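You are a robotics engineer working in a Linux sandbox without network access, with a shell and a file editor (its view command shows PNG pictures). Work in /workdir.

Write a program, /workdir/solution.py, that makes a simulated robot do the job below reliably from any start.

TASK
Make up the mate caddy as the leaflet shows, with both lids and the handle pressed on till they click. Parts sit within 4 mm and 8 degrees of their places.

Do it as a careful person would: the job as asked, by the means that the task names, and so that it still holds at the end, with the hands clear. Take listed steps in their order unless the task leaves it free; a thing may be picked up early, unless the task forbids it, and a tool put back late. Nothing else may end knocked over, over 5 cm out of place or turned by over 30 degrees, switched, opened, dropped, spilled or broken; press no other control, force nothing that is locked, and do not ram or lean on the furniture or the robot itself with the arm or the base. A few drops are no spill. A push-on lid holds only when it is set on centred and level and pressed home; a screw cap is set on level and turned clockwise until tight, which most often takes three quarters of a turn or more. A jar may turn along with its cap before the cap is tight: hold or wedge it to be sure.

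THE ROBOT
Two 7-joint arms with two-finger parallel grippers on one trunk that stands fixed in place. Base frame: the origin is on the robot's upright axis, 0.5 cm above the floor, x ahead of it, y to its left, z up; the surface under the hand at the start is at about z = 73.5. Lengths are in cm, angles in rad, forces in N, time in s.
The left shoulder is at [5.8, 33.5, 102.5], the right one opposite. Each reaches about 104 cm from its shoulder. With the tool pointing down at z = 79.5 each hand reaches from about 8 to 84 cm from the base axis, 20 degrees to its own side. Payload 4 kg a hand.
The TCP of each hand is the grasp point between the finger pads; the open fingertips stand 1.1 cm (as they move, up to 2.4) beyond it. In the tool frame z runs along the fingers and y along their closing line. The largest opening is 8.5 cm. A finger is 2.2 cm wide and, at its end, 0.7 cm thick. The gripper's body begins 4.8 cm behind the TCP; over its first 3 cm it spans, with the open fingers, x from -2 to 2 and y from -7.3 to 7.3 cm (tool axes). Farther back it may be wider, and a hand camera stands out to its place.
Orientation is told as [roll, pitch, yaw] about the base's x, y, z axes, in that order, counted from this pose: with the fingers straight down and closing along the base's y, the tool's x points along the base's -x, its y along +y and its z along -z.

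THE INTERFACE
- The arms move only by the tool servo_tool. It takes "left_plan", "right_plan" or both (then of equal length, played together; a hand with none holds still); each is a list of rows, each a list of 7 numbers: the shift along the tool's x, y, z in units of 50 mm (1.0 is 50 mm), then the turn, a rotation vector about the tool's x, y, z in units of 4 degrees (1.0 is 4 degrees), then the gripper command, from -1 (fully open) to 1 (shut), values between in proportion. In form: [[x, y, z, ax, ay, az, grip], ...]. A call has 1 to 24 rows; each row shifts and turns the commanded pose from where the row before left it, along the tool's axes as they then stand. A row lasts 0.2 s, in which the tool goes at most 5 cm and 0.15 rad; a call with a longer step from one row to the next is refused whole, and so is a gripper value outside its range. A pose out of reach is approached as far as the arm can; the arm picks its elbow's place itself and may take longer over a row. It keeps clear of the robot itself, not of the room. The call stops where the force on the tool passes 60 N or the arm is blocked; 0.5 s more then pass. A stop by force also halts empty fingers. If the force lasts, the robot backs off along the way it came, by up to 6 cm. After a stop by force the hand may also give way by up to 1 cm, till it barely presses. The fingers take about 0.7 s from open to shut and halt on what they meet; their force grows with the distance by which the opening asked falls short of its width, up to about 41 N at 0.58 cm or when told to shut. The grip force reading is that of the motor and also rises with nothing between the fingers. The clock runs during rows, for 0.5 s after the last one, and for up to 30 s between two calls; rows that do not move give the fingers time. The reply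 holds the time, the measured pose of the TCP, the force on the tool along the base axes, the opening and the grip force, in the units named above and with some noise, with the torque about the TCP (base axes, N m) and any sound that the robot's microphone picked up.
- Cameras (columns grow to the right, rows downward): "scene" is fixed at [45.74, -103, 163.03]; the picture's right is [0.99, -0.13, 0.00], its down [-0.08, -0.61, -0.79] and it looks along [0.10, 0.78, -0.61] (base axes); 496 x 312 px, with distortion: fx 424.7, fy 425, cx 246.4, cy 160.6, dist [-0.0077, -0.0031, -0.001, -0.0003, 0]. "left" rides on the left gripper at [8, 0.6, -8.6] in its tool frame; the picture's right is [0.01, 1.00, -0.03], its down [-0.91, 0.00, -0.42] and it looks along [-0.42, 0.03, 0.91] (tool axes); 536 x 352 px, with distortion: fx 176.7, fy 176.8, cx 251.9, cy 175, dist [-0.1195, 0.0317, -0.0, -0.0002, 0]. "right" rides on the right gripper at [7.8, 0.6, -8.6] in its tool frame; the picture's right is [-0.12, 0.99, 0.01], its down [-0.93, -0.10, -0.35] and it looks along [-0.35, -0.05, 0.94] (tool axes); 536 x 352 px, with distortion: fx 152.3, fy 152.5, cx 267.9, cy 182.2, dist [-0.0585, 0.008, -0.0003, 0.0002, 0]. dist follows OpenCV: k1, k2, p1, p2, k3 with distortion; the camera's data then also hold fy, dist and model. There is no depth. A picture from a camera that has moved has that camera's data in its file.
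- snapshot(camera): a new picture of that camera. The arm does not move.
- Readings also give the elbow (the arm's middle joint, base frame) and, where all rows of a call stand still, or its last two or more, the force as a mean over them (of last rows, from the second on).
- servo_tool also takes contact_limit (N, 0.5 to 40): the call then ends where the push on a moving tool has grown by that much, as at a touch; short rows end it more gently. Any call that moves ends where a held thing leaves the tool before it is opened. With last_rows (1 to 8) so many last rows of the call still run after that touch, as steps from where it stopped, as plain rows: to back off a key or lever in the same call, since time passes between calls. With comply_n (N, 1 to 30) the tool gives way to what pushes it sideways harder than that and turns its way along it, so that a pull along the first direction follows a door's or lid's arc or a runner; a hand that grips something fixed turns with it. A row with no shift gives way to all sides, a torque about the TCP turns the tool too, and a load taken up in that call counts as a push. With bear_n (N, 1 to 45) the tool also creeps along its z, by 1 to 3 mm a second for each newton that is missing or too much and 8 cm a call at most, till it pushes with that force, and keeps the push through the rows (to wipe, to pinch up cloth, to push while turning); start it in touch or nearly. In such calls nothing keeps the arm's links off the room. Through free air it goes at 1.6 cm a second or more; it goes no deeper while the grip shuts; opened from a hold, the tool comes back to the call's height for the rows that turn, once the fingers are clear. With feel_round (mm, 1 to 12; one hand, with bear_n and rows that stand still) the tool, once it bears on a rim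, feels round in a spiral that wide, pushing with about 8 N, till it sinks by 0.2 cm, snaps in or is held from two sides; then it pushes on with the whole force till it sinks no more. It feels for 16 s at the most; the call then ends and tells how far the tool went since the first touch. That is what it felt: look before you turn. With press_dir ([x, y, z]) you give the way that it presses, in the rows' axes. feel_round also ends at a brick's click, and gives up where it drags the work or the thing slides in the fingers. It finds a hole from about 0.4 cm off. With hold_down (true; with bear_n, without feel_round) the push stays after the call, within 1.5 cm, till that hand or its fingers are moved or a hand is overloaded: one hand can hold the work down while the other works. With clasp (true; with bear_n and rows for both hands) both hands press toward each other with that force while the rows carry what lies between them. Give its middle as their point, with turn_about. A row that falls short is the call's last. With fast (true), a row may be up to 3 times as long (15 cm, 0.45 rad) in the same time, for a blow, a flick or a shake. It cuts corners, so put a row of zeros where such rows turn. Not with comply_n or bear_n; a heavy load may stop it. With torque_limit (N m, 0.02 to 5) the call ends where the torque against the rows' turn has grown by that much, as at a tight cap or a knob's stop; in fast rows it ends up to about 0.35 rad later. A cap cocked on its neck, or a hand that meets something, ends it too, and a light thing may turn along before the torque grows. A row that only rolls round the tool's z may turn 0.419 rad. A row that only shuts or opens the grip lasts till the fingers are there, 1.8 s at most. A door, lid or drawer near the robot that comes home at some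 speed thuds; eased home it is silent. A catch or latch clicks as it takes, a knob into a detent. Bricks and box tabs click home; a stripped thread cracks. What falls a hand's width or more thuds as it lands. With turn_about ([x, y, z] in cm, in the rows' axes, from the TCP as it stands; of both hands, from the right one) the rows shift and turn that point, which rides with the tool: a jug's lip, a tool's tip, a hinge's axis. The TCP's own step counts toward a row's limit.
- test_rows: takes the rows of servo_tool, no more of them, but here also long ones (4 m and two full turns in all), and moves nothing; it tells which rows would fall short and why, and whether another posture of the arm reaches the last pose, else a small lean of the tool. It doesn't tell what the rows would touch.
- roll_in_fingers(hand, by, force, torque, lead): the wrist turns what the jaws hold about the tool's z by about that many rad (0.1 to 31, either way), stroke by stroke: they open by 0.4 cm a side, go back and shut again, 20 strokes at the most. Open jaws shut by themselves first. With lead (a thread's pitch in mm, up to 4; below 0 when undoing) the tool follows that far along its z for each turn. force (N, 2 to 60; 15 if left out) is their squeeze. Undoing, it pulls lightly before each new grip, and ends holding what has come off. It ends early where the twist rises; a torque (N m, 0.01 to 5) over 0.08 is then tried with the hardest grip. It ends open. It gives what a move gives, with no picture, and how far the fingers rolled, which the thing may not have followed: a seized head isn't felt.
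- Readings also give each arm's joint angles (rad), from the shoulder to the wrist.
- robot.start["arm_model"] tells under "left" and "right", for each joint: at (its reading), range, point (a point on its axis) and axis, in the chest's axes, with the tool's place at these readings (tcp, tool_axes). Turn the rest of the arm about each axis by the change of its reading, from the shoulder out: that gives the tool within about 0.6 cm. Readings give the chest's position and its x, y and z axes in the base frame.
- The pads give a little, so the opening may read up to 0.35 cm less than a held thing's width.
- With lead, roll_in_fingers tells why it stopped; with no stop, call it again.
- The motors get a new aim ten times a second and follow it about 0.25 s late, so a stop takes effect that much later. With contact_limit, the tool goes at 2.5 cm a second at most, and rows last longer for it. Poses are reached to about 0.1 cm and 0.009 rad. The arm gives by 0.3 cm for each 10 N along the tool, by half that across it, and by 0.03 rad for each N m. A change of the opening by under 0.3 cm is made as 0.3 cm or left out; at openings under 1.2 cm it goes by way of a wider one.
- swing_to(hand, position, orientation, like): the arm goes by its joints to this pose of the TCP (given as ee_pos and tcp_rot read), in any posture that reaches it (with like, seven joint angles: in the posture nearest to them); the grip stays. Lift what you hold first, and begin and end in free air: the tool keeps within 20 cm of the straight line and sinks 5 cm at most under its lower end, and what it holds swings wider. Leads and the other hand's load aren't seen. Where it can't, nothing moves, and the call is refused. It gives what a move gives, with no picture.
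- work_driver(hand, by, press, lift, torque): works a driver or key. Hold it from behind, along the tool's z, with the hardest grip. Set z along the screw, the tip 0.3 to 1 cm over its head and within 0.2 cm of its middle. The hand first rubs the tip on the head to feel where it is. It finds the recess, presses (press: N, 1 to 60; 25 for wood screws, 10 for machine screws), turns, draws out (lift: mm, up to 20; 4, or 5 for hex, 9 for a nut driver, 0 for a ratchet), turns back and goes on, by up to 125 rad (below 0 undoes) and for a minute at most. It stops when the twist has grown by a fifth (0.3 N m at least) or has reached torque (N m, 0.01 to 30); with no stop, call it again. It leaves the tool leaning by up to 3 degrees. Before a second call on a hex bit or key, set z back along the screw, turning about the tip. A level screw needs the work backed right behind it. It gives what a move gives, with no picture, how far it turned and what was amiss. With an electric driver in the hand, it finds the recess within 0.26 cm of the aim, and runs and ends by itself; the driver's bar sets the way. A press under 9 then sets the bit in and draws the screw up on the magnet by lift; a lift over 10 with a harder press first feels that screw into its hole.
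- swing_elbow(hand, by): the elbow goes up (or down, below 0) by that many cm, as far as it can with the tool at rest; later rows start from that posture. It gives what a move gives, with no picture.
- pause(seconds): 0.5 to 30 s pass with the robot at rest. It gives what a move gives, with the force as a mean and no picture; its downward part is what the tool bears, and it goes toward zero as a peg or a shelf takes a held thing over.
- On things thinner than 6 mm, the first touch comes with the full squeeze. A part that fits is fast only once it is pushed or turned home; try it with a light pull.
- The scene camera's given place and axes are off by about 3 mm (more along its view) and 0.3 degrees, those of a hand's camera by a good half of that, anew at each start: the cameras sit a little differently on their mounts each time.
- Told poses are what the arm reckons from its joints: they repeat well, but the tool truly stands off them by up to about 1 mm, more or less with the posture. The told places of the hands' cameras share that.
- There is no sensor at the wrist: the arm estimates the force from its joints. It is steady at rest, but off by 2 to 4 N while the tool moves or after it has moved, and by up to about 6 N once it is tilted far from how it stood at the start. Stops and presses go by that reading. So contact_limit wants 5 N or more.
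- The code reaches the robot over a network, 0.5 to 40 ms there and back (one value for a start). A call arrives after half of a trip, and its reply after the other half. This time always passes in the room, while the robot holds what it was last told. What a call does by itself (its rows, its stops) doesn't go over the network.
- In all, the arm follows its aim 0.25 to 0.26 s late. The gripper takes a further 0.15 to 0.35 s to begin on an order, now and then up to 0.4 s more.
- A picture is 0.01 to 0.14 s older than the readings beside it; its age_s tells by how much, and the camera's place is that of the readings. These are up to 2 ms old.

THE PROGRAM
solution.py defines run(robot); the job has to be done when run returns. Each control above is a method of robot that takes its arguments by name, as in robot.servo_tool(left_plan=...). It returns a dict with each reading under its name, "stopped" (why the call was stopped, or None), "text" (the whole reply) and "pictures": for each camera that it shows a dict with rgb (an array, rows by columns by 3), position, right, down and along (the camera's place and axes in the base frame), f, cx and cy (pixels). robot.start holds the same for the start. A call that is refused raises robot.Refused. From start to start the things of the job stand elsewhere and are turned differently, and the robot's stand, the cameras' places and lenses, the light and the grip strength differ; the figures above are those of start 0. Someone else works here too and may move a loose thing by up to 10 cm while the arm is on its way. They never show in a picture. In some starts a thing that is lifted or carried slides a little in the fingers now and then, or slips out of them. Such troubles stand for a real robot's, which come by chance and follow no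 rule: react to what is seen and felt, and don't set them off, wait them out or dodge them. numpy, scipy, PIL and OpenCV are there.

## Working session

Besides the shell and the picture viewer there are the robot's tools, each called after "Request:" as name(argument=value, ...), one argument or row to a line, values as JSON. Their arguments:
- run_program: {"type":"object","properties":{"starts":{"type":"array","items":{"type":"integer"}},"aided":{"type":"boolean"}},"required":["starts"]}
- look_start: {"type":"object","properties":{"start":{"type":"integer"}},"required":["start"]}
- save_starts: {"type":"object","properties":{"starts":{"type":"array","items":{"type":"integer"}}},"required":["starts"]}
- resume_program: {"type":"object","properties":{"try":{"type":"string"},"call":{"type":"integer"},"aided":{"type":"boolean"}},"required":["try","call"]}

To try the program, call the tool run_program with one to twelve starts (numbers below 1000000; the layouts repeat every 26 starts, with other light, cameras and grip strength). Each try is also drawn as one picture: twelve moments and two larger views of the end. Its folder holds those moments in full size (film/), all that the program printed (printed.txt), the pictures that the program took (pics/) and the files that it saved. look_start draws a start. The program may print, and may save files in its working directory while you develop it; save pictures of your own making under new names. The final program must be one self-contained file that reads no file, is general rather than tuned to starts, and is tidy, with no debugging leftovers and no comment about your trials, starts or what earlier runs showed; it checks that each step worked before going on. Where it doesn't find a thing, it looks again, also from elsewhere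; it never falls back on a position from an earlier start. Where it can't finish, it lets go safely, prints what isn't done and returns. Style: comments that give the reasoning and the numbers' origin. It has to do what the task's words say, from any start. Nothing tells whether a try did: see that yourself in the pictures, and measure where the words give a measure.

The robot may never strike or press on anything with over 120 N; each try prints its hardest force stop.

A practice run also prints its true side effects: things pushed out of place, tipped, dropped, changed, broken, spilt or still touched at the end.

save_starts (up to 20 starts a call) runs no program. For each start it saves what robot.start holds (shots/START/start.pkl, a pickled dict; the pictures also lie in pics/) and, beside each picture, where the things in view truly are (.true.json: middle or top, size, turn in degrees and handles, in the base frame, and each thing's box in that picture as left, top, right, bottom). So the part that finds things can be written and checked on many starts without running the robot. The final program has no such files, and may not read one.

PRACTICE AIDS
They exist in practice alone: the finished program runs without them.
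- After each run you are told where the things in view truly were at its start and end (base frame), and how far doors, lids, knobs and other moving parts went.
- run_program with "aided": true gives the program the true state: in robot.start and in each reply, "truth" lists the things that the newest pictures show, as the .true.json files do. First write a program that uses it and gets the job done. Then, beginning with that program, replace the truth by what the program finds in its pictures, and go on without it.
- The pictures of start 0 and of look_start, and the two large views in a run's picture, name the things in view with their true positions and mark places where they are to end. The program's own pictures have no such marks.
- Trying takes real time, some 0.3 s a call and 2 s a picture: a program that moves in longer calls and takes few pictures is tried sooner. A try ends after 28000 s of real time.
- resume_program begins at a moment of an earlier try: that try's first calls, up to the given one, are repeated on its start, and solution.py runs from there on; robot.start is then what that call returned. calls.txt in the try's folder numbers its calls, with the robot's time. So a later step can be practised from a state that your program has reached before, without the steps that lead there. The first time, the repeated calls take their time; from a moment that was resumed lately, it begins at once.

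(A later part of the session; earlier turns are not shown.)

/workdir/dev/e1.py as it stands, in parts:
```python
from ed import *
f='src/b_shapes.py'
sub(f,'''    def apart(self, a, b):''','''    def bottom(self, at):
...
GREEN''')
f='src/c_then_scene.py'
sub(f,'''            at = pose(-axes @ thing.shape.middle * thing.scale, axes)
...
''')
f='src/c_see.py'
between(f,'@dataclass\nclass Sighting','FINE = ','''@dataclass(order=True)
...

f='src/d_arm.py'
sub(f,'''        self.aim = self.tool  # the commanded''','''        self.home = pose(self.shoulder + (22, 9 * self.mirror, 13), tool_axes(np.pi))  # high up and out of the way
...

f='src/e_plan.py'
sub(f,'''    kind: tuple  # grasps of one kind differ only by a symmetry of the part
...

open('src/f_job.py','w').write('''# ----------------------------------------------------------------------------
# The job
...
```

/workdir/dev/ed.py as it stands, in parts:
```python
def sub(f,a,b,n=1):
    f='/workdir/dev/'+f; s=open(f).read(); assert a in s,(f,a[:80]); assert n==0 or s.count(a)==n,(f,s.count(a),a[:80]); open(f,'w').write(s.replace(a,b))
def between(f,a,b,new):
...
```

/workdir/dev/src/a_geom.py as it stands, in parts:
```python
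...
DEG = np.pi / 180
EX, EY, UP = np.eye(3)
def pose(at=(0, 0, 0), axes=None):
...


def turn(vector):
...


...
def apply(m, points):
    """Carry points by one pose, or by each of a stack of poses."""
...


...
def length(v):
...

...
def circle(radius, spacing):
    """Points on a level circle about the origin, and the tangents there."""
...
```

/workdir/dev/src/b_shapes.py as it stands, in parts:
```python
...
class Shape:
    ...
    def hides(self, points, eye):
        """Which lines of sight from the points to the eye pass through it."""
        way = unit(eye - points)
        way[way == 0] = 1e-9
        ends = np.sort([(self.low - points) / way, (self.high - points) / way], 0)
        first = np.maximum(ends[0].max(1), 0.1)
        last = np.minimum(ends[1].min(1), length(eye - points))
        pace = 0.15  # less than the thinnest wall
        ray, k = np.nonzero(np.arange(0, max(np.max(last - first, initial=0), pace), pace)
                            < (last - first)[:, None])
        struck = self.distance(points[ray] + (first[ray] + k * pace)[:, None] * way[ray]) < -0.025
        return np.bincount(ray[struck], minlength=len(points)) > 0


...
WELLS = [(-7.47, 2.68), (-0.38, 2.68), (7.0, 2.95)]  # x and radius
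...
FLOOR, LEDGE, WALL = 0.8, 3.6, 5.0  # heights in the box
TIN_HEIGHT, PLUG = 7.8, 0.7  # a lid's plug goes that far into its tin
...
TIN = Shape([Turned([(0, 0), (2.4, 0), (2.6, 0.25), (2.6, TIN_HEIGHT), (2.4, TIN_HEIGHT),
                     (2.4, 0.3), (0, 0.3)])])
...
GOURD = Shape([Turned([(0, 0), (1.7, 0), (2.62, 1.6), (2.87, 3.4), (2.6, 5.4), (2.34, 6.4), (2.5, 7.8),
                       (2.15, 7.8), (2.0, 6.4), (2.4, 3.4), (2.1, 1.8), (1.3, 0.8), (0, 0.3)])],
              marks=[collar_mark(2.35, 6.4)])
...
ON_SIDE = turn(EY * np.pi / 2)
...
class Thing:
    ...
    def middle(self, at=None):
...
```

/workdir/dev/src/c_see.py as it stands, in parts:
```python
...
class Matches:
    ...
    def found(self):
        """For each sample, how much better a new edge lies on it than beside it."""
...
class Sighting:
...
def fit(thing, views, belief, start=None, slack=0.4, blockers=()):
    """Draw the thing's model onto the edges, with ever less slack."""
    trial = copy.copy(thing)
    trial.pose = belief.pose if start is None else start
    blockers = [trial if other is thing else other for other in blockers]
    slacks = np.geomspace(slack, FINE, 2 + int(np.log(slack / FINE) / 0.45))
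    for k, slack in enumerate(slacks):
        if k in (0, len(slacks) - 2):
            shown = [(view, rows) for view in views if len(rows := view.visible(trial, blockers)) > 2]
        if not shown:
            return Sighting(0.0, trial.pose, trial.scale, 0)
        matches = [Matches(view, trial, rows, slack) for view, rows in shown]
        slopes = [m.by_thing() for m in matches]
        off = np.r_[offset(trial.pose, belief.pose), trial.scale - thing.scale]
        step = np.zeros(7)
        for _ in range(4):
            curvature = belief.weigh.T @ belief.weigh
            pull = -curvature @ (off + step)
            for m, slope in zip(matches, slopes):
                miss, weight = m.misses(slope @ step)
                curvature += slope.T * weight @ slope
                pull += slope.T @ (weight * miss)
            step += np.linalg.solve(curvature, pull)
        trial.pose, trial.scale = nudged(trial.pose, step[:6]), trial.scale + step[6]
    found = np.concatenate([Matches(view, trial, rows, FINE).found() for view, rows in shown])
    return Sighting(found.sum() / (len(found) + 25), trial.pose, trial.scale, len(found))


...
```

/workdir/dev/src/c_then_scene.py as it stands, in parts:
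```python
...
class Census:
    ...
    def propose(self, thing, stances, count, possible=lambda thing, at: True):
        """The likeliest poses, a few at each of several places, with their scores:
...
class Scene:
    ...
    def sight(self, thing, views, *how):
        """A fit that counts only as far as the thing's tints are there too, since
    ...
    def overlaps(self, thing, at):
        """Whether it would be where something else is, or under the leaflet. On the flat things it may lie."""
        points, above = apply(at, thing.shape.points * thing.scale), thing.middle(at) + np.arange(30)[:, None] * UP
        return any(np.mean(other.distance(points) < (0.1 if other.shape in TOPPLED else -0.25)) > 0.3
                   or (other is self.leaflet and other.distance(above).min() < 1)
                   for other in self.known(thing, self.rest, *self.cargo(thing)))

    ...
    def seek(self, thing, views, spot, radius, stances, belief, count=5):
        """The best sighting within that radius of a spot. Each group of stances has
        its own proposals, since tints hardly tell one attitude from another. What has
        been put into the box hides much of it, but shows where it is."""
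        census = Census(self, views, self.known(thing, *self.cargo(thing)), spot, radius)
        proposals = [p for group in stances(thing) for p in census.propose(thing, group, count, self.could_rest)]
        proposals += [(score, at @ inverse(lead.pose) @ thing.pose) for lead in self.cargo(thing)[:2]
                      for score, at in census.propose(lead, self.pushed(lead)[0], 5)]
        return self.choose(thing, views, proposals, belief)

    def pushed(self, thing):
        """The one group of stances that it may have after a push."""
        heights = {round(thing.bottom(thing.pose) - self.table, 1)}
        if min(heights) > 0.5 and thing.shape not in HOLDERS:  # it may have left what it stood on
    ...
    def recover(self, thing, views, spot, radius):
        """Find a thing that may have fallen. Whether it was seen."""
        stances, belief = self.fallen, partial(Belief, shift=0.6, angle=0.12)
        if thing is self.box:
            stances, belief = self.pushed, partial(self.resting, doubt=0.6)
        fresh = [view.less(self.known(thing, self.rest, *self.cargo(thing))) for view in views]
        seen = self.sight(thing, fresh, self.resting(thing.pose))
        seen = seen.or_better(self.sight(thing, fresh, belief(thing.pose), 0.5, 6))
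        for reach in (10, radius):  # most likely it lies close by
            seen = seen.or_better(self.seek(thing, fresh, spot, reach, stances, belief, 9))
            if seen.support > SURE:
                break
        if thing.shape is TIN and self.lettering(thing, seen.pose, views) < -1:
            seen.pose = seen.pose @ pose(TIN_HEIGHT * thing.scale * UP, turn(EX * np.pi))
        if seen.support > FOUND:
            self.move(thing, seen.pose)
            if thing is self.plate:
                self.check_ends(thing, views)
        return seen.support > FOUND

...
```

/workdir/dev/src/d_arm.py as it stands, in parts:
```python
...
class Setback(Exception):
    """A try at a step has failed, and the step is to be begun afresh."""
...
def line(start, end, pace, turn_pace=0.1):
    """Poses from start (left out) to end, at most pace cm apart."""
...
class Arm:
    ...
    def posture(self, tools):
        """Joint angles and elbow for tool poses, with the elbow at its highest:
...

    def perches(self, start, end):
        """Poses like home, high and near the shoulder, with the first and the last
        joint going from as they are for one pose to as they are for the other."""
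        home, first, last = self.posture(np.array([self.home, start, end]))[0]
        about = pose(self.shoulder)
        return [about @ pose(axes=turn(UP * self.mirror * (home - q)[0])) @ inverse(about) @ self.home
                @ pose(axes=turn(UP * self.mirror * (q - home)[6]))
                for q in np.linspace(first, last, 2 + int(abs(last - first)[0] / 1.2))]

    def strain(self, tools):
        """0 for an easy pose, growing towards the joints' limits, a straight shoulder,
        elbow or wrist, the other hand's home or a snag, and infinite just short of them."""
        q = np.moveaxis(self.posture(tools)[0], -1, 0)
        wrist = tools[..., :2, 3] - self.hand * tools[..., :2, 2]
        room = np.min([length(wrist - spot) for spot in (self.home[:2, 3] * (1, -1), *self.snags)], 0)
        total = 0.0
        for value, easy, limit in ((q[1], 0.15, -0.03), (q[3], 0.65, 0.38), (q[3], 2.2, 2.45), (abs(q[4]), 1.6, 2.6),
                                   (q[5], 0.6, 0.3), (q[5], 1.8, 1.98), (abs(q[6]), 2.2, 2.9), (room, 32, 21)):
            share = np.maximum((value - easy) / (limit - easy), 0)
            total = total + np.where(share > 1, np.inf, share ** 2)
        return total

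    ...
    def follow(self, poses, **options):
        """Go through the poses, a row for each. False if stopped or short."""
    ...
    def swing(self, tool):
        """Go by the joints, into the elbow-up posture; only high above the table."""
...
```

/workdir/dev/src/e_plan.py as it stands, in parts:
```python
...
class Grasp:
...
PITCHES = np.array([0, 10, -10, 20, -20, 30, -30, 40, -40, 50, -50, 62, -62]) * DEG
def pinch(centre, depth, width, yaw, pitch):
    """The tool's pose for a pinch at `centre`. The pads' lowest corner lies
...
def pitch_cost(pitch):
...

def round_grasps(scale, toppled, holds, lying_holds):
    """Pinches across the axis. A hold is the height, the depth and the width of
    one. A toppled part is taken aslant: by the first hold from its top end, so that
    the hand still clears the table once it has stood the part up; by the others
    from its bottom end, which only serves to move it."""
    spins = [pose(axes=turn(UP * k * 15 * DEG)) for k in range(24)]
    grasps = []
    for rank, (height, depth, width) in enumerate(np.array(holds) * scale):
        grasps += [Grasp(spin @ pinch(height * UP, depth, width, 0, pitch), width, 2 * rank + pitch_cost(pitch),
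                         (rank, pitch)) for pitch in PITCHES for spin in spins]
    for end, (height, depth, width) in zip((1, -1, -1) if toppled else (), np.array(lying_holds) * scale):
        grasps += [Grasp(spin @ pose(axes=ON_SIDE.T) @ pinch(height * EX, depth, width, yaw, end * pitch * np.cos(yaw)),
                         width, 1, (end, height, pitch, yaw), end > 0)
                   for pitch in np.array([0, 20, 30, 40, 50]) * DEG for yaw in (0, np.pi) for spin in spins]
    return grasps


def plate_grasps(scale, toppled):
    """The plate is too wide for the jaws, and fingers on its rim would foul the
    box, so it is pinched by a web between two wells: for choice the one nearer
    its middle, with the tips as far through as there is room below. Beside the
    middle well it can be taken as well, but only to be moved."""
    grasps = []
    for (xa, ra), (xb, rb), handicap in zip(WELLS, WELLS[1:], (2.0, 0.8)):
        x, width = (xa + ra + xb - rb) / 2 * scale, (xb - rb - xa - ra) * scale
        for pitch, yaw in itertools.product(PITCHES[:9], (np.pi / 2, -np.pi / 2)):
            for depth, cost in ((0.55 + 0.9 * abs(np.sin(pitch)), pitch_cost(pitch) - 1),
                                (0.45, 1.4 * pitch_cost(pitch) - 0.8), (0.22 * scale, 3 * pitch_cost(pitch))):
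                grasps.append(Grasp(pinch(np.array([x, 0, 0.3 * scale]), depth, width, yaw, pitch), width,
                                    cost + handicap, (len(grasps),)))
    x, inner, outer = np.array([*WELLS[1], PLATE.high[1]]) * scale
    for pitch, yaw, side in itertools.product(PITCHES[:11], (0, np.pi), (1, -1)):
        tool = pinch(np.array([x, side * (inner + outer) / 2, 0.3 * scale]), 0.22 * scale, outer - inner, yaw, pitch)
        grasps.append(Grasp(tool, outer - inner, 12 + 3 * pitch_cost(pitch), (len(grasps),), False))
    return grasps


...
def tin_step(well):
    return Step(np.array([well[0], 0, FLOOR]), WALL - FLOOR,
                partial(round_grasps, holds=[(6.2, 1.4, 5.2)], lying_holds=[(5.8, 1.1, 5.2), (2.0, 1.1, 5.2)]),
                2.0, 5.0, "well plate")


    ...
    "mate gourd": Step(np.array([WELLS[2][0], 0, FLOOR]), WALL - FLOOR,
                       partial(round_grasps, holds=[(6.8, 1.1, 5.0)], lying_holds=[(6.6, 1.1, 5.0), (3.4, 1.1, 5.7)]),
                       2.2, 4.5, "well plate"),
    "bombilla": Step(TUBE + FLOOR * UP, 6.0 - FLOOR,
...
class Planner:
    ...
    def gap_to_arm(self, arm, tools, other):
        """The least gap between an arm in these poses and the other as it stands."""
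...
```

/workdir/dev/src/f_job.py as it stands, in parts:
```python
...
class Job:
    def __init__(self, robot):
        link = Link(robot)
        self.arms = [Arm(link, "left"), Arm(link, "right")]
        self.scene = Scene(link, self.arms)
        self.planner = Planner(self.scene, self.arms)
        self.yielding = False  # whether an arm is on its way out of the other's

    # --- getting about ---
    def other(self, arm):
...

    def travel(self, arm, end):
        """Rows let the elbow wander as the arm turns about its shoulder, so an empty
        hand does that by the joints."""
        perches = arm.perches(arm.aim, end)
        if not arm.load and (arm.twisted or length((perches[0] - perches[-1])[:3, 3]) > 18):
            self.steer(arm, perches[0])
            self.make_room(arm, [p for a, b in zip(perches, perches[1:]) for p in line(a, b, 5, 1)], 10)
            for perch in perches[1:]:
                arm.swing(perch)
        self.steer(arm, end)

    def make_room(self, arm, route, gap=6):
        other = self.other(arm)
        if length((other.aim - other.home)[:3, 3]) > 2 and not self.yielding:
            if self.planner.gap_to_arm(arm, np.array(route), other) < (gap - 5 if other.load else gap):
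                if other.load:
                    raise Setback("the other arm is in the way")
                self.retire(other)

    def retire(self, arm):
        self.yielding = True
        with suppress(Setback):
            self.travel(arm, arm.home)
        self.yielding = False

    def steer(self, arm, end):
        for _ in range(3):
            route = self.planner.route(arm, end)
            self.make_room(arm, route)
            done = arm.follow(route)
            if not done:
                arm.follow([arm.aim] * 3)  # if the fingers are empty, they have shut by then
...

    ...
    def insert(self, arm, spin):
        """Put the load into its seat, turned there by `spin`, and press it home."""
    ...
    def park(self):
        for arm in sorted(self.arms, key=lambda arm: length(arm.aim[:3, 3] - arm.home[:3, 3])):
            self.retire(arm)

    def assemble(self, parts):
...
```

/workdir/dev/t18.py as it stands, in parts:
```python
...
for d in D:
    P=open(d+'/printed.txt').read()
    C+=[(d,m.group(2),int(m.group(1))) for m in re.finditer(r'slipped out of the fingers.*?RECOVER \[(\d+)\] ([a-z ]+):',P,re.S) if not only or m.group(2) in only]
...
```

```bash
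cd /workdir/runs; python - <<'EOF'
import cv2,glob,numpy as np
ims=[]
for s in (65,57,64,67,68):
    F=sorted(glob.glob(f'026_start{s}/pics/*.png')); print(s,len(F),F[-1])
EOF
grep "MOVED mate gourd\|stock\|PLAN mate" 026_start65/printed.txt | cut -c1-120 | tail -4; tail -n 14 026_start65/printed.txt | cut -c1-120
```

```text
65 150 026_start65/pics/516_scene.png
57 147 026_start57/pics/478_scene.png
64 164 026_start64/pics/561_scene.png
67 166 026_start67/pics/551_scene.png
68 170 026_start68/pics/580_scene.png
   stock sugar tin lid err [-0.05  0.04  0.25] lean 0.0/0
   stock caddy handle err [-0.1   0.14  0.09] lean 0.0/0 dyaw -0.4
   stock bombilla err [-0.07  0.15 -0.05] lean 0.0/0
PLAN mate gourd right [0.0, 0.35] lean 20 20 cost 1.46 final True  cpu 0.2
   #473 841.0 servo_t r n=18 [54.62, -26.15, 93.7] F [1.9, 1.4, 2.2] w 8.53 q [0.1, 0.4, 0.4, 2.1, -1.4, 0.7, -0.2] 
   #474 841.7 servo_t r n=1 [54.61, -26.15, 93.74] F [2.0, 1.5, 2.2] w 8.53 q [0.1, 0.4, 0.4, 2.1, -1.4, 0.7, -0.2] 
      RECOVER [143] mate gourd: 0.44(429)/0.46 d 0.08 err [-0.05  0.07  0.09] lean 94.5/95 cpu 5.4
mate gourd: no hand can get at it
== find mate gourd
   #477 855.0 servo_t r n=20 [63.29, -18.71, 98.19] F [0.7, 2.2, -2.5] w 8.53 q [0.4, 0.7, 0.3, 1.0, -0.2, 1.4, -0.1] 
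   #478 855.7 servo_t r n=1 [63.27, -18.72, 98.2] F [0.6, 2.2, -2.5] w 8.53 q [0.4, 0.7, 0.3, 1.0, -0.2, 1.4, -0.1] 
   #480 859.9 servo_t r n=18 [59.5, -24.59, 96.49] F [2.9, 0.2, -1.5] w 8.53 q [0.3, 0.5, 0.5, 1.7, -0.8, 1.0, -0.9] 
   #481 860.6 servo_t r n=1 [59.5, -24.58, 96.52] F [3.1, 0.6, -1.4] w 8.53 q [0.3, 0.5, 0.5, 1.7, -0.8, 1.0, -0.9] 
   #483 863.1 servo_t r n=9 [42.15, -35.67, 101.5] F [2.1, 0.4, -2.2] w 8.53 q [0.4, 0.2, 0.6, 1.8, -0.1, 1.2, -1.0] 
   #484 868.6 swing_t r n=0 [37.72, -15.56, 101.5] F [0.9, -0.7, -1.9] w 8.53 q [0.5, 0.2, 0.0, 1.8, 0.0, 1.2, 0.7] 
   #485 870.8 servo_t r n=8 [55.94, -17.74, 95.97] F [2.0, 0.6, -2.2] w 8.53 q [0.6, 0.4, 0.1, 1.8, 0.5, 0.7, 0.7] 
   #486 871.5 servo_t r n=1 [55.92, -17.7, 96.0] F [1.6, 0.8, -2.5] w 8.53 q [0.6, 0.4, 0.1, 1.8, 0.5, 0.7, 0.7] 
      RECOVER [147] mate gourd: 0.44(381)/0.45 d 0.05 err [-0.07  0.08  0.07] lean 94.5/95 cpu 5.5
```

```bash
cd /workdir/runs; python - <<'EOF'
import cv2,glob,numpy as np
ims=[]
for s,k in ((65,-2),(57,-12),(64,-2),(67,-2),(68,-2),(68,-3)):
    F=sorted(glob.glob(f'026_start{s}/pics/*.png')); im=cv2.imread(F[k]); cv2.putText(im,F[k][9:],(3,12),0,.5,(255,255,0)); ims.append(cv2.resize(im,(480,315)))
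cv2.imwrite('/tmp/a.png',np.vstack([np.hstack(ims[:3]),np.hstack(ims[3:])]))
EOF
for s in 57 61 64 65 67 68; do echo $s $(ls 026_start$s/pics | tail -1) $(grep -o '#[0-9]*' 026_start$s/printed.txt | tail -1); done
```

```text
57 478_scene.png #448
61 536_scene.png #507
64 561_scene.png #526
65 516_scene.png #486
67 551_scene.png #520
68 580_scene.png #551
```

View /tmp/a.png

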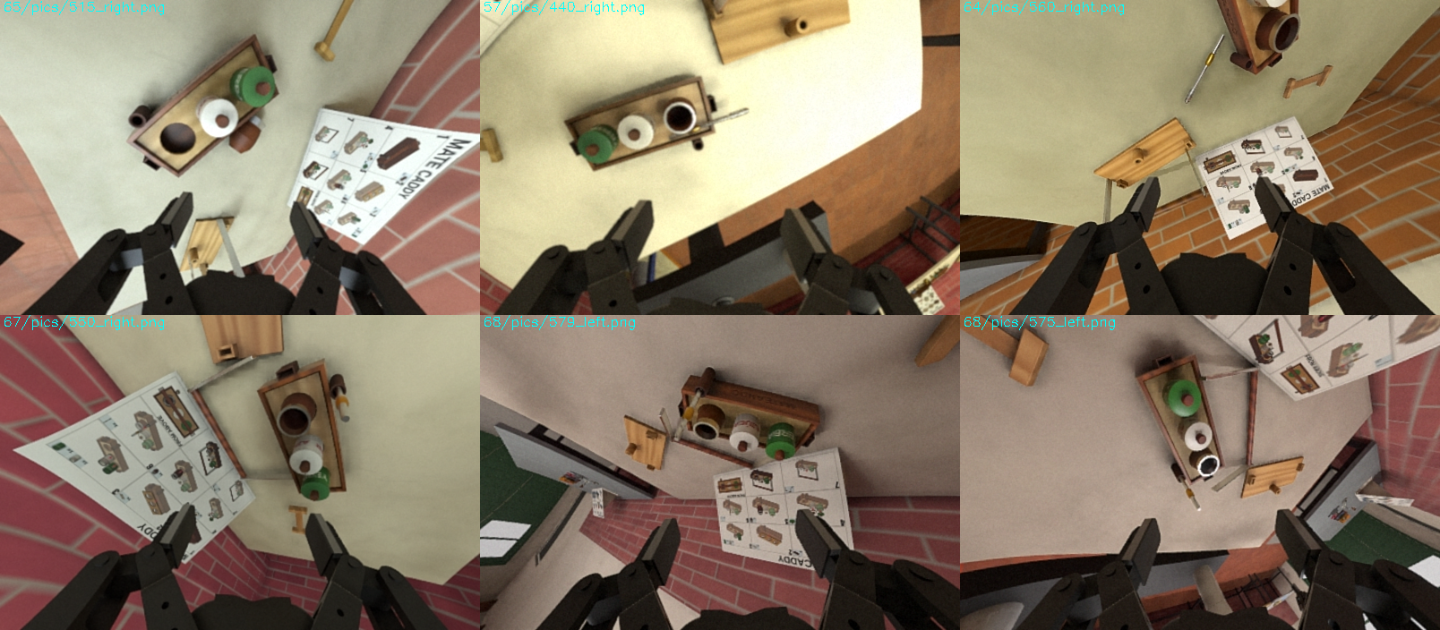

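```bash
cd /workdir/dev; cat > /tmp/e4.py <<'EOF'
import sys; sys.path.insert(0,'/workdir/dev')
from ed import *
# arms
between('src/d_arm.py','    def perches(self, start, end):','        about = pose(self.shoulder)','''    def perches(self, start, end):
        """Poses like home, high and near the shoulder, with the first and the last
        joint going from as they are for one pose to as they are for the other."""
        angles = self.posture(np.array([self.home, start, end]))[0]
        angles[:, 0] = np.minimum(angles[:, 0], 0.75)  # farther in, the hand would come near the trunk
        home, first, last = angles
''')
between('src/d_arm.py','    def strain(self, tools):','            share =','''    def strain(self, tools):
        """0 for an easy pose, growing towards the trunk, the joints' limits, a straight shoulder,
        elbow or wrist, the other hand's home or a snag, and infinite just short of them."""
        q = np.moveaxis(self.posture(tools)[0], -1, 0)
        wrist = tools[..., :2, 3] - self.hand * tools[..., :2, 2]
        room = np.min([length(wrist - spot) for spot in (self.home[:2, 3] * (1, -1), *self.snags)], 0)
        total = 0.0
        for value, easy, limit in ((q[0], 1.0, 1.3), (q[1], 0.15, -0.03), (q[3], 0.65, 0.38), (q[3], 2.2, 2.45),
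                                   (abs(q[4]), 1.6, 2.6), (q[5], 0.6, 0.3), (q[5], 1.8, 1.98), (abs(q[6]), 2.2, 2.9),
                                   (room, 32, 21)):
''')
sub('src/f_job.py','''        self.yielding = False  # whether an arm is on its way out of the other's
''','')
between('src/f_job.py','    def travel(self, arm, end):','            done = arm.follow(route)','''    def travel(self, arm, end):
        """One arm works at a time, unless the other is holding something up."""
        if not self.other(arm).load:
            self.retire(self.other(arm))
        self.cross(arm, end)

    def retire(self, arm):
        if length((arm.aim - arm.home)[:3, 3]) > 2:
            self.cross(arm, arm.home)

    def cross(self, arm, end):
        """Rows let the elbow wander as the arm turns about its shoulder, so an empty
        hand does that by the joints."""
        perches = arm.perches(arm.aim, end)
        if not arm.load and (arm.twisted or length((perches[0] - perches[-1])[:3, 3]) > 18):
            self.steer(arm, perches[0])
            self.check_room(arm, [p for a, b in zip(perches, perches[1:]) for p in line(a, b, 5, 1)], 5)
            for perch in perches[1:]:
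                arm.swing(perch)
        self.steer(arm, end)

    def check_room(self, arm, route, gap):
        if self.other(arm).load and self.planner.gap_to_arm(arm, np.array(route), self.other(arm)) < gap:
            raise Setback("the other arm is in the way")

    def steer(self, arm, end):
        for _ in range(3):
            route = self.planner.route(arm, end)
            self.check_room(arm, route, 1)
''')
sub('src/f_job.py','''        for arm in sorted(self.arms, key=lambda arm: length(arm.aim[:3, 3] - arm.home[:3, 3])):
            self.retire(arm)
''','''        for arm in self.arms * 2:  # one may be in the other's way at first
            with suppress(Setback):
                self.retire(arm)
''')
# seeing
sub('src/c_see.py','''    return Sighting(found.sum() / (len(found) + 25), trial.pose, trial.scale, len(found))
''','''    if np.abs(belief.weigh @ (off + step))[:3].max() > 8:  # only the wrong edges draw it so far beyond belief
        found /= 2
    return Sighting(found.sum() / (len(found) + 25), trial.pose, trial.scale, len(found))
''')
sub('src/b_shapes.py','''        pace = 0.15  # less than the thinnest wall
        ray, k = np.nonzero(np.arange(0, max(np.max(last - first, initial=0), pace), pace)
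                            < (last - first)[:, None])
''','''        if not (first < last).any():
            return first < last
        pace = 0.15  # less than the thinnest wall
        ray, k = np.nonzero(np.arange(0, np.max(last - first), pace) < (last - first)[:, None])
''')
sub('src/c_then_scene.py','''        """Whether it would be where something else is, or under the leaflet. On the flat things it may lie."""
        points, above = apply(at, thing.shape.points * thing.scale), thing.middle(at) + np.arange(30)[:, None] * UP
''','''        """Whether it would be where something else is, or under the leaflet. On the flat things it may lie."""
        points, above = apply(at, thing.shape.points * thing.scale), thing.middle(at) + np.arange(30)[:, None] * UP
        if self.box.pose is not None and points[:, 2].min() < self.table - 0.9:
            return True
''')
sub('src/c_then_scene.py','''        been put into the box hides much of it, but shows where it is."""''','''        been put into the box hides much of it, but shows where it is. The gourd is
        as dark as the box, so it is simply tried in its well, at all slants."""''')
sub('src/c_then_scene.py','''                      for score, at in census.propose(lead, self.pushed(lead)[0], 5)]
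''','''                      for score, at in census.propose(lead, self.pushed(lead)[0], 5)]
        if thing.shape is GOURD and stances == self.fallen:
            mouth = apply(self.box.pose, np.array([WELLS[2][0], 0, WALL - 0.3]) * thing.scale)
            proposals += [(0.3, pose(mouth, axes) @ pose(-2.9 * thing.scale * UP))
                          for slant in (0.3, 0.7, 1.1) for axes in turn(circle(slant, 0.4)[0])]
''')
sub('src/c_then_scene.py','''        if thing.shape is TIN and self.lettering''','''        if thing.round:  # its sides fit just as well if it is slid along them
            seen = max(seen, *(self.sight(thing, fresh, belief(seen.pose @ pose(k * UP))) for k in range(-3, 4)))
        if thing.shape is TIN and self.lettering''')
# wall pinch
between('src/e_plan.py','def round_grasps(','def plate_grasps','''def round_grasps(scale, toppled, holds, lying_holds, wall=None):
    """Pinches across the axis. A hold is the height, the depth and the width of
    one. A toppled part is taken aslant: by the first hold from its top end, so that
    the hand still clears the table once it has stood the part up; by the others
    from its bottom end, which only serves to move it. So does a pinch on its wall
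    (radius and width), for when it has rolled up against something."""
    grasps = []
    for rank, (height, depth, width) in enumerate(np.array(holds) * scale):
        grasps += [(pinch(height * UP, depth, width, 0, pitch), width, 2 * rank + pitch_cost(pitch), True)
                   for pitch in PITCHES]
    lying = pose(axes=ON_SIDE.T)
    for pitch, yaw in itertools.product(np.array([0, 20, 30, 40, 50]) * DEG, (0, np.pi) if toppled else ()):
        for end, (height, depth, width) in zip((1, -1, -1), np.array(lying_holds) * scale):
            grasps.append((lying @ pinch(height * EX, depth, width, yaw, end * pitch * np.cos(yaw)), width, 1, end > 0))
        for side in (1, -1) if wall and pitch > 35 * DEG else ():
            rim, width = np.array([TIN_HEIGHT - 0.1, side * wall[0], 0]) * scale, wall[1] * scale
            grasps.append((lying @ pinch(rim, 1.5 * scale, width, yaw, pitch * np.cos(yaw)), width, 25, False))
    spins = [pose(axes=turn(UP * k * 15 * DEG)) for k in range(24)]
    return [Grasp(spin @ tool, width, cost, (kind,), firm)
            for kind, (tool, width, cost, firm) in enumerate(grasps) for spin in spins]


''')
sub('src/e_plan.py','''lying_holds=[(5.8, 1.1, 5.2), (2.0, 1.1, 5.2)]),
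                2.0, 5.0, "well plate")''','''lying_holds=[(5.8, 1.1, 5.2), (2.0, 1.1, 5.2)],
                        wall=(2.2, 0.8)), 2.0, 5.0, "well plate")''')
sub('src/e_plan.py','''lying_holds=[(6.6, 1.1, 5.0), (3.4, 1.1, 5.7)]),
                       2.2, 4.5, "well plate"),''','''lying_holds=[(6.6, 1.1, 5.0), (3.4, 1.1, 5.7)],
                               wall=(2.0, 1.0)), 2.2, 4.5, "well plate"),''')
EOF
python /tmp/e4.py; sed -i "s/    P=open(d+'\/printed.txt').read()/    if not os.path.exists(d+'\/log.pkl'): continue\n&/" t18.py; time sh par.sh t18.py 026 025
```

```text
025_start50 105 mate gourd True true 0.56 x5 near 0.22 far 0.08 err 0.15 lean 83/83 cpu 13 
025_start51 45 yerba tin True true 0.53 x7 near 0.20 far 0.03 err 0.10 lean 90/90 cpu 5 
025_start57 131 caddy handle True true 0.38 x4 near 0.24 far 0.07 err 0.12 lean 90/90 cpu 17 
025_start58 43 yerba tin True true 0.48 x13 near 0.23 far 0.04 err 0.15 lean 88/90 cpu 6 
025_start59 43 yerba tin False true 0.00 x0 near 0.00 far 0.05 err 42.38 lean 0/90 cpu 3 BAD
026_start59 102 yerba tin lid True true 0.29 x12 near 0.14 far 0.04 err 0.05 lean 139/140 cpu 13 
026_start59 28 well plate True true 0.39 x5 near 0.15 far 0.24 err 0.07 lean 24/24 cpu 23 
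026_start59 72 sugar tin True true 0.37 x8 near 0.22 far 0.16 err 0.10 lean 90/90 cpu 12 
026_start62 127 sugar tin True true 0.38 x2 near 0.19 far 0.30 err 0.12 lean 89/90 cpu 8 
026_start62 29 well plate True true 0.42 x18 near 0.31 far 0.21 err 0.05 lean 26/26 cpu 17 
026_start62 59 yerba tin True true 0.47 x9 near 0.17 far 0.06 err 0.23 lean 87/90 cpu 3 
026_start62 75 yerba tin True true 0.42 x10 near 0.28 far 0.08 err 0.21 lean 87/90 cpu 4 
026_start63 133 sugar tin lid True true 0.55 x6 near 0.26 far 0.07 err 0.12 lean 1/0 cpu 8 
026_start63 29 well plate True true 0.44 x23 near 0.27 far 0.29 err 0.13 lean 0/0 cpu 17 
026_start63 73 sugar tin True true 0.40 x10 near 0.21 far 0.21 err 0.07 lean 90/90 cpu 9 
026_start66 115 mate gourd True true 0.27 x17 near 0.13 far 0.10 err 0.09 lean 46/45 cpu 15 
026_start66 29 well plate True true 0.45 x10 near 0.20 far 0.23 err 0.08 lean 13/13 cpu 18 
026_start69 43 yerba tin True true 0.47 x7 near 0.26 far 0.08 err 0.03 lean 1/0 cpu 4 
026_start69 73 sugar tin False true 0.00 x0 near 0.00 far 0.12 err 85.21 lean 1/90 cpu 12 BAD
026_start70 150 bombilla True true 0.23 x16 near 0.16 far 0.23 err 0.08 lean 60/60 cpu 38 
026_start70 204 caddy handle True true 0.32 x5 near 0.11 far 0.19 err 0.11 lean 87/87 cpu 36 
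026_start70 50 well plate True true 0.36 x28 near 0.22 far 0.24 err 0.04 lean 1/0 cpu 49 
real	3m0.719s
user	5m37.670s
sys	0m1.316s
```

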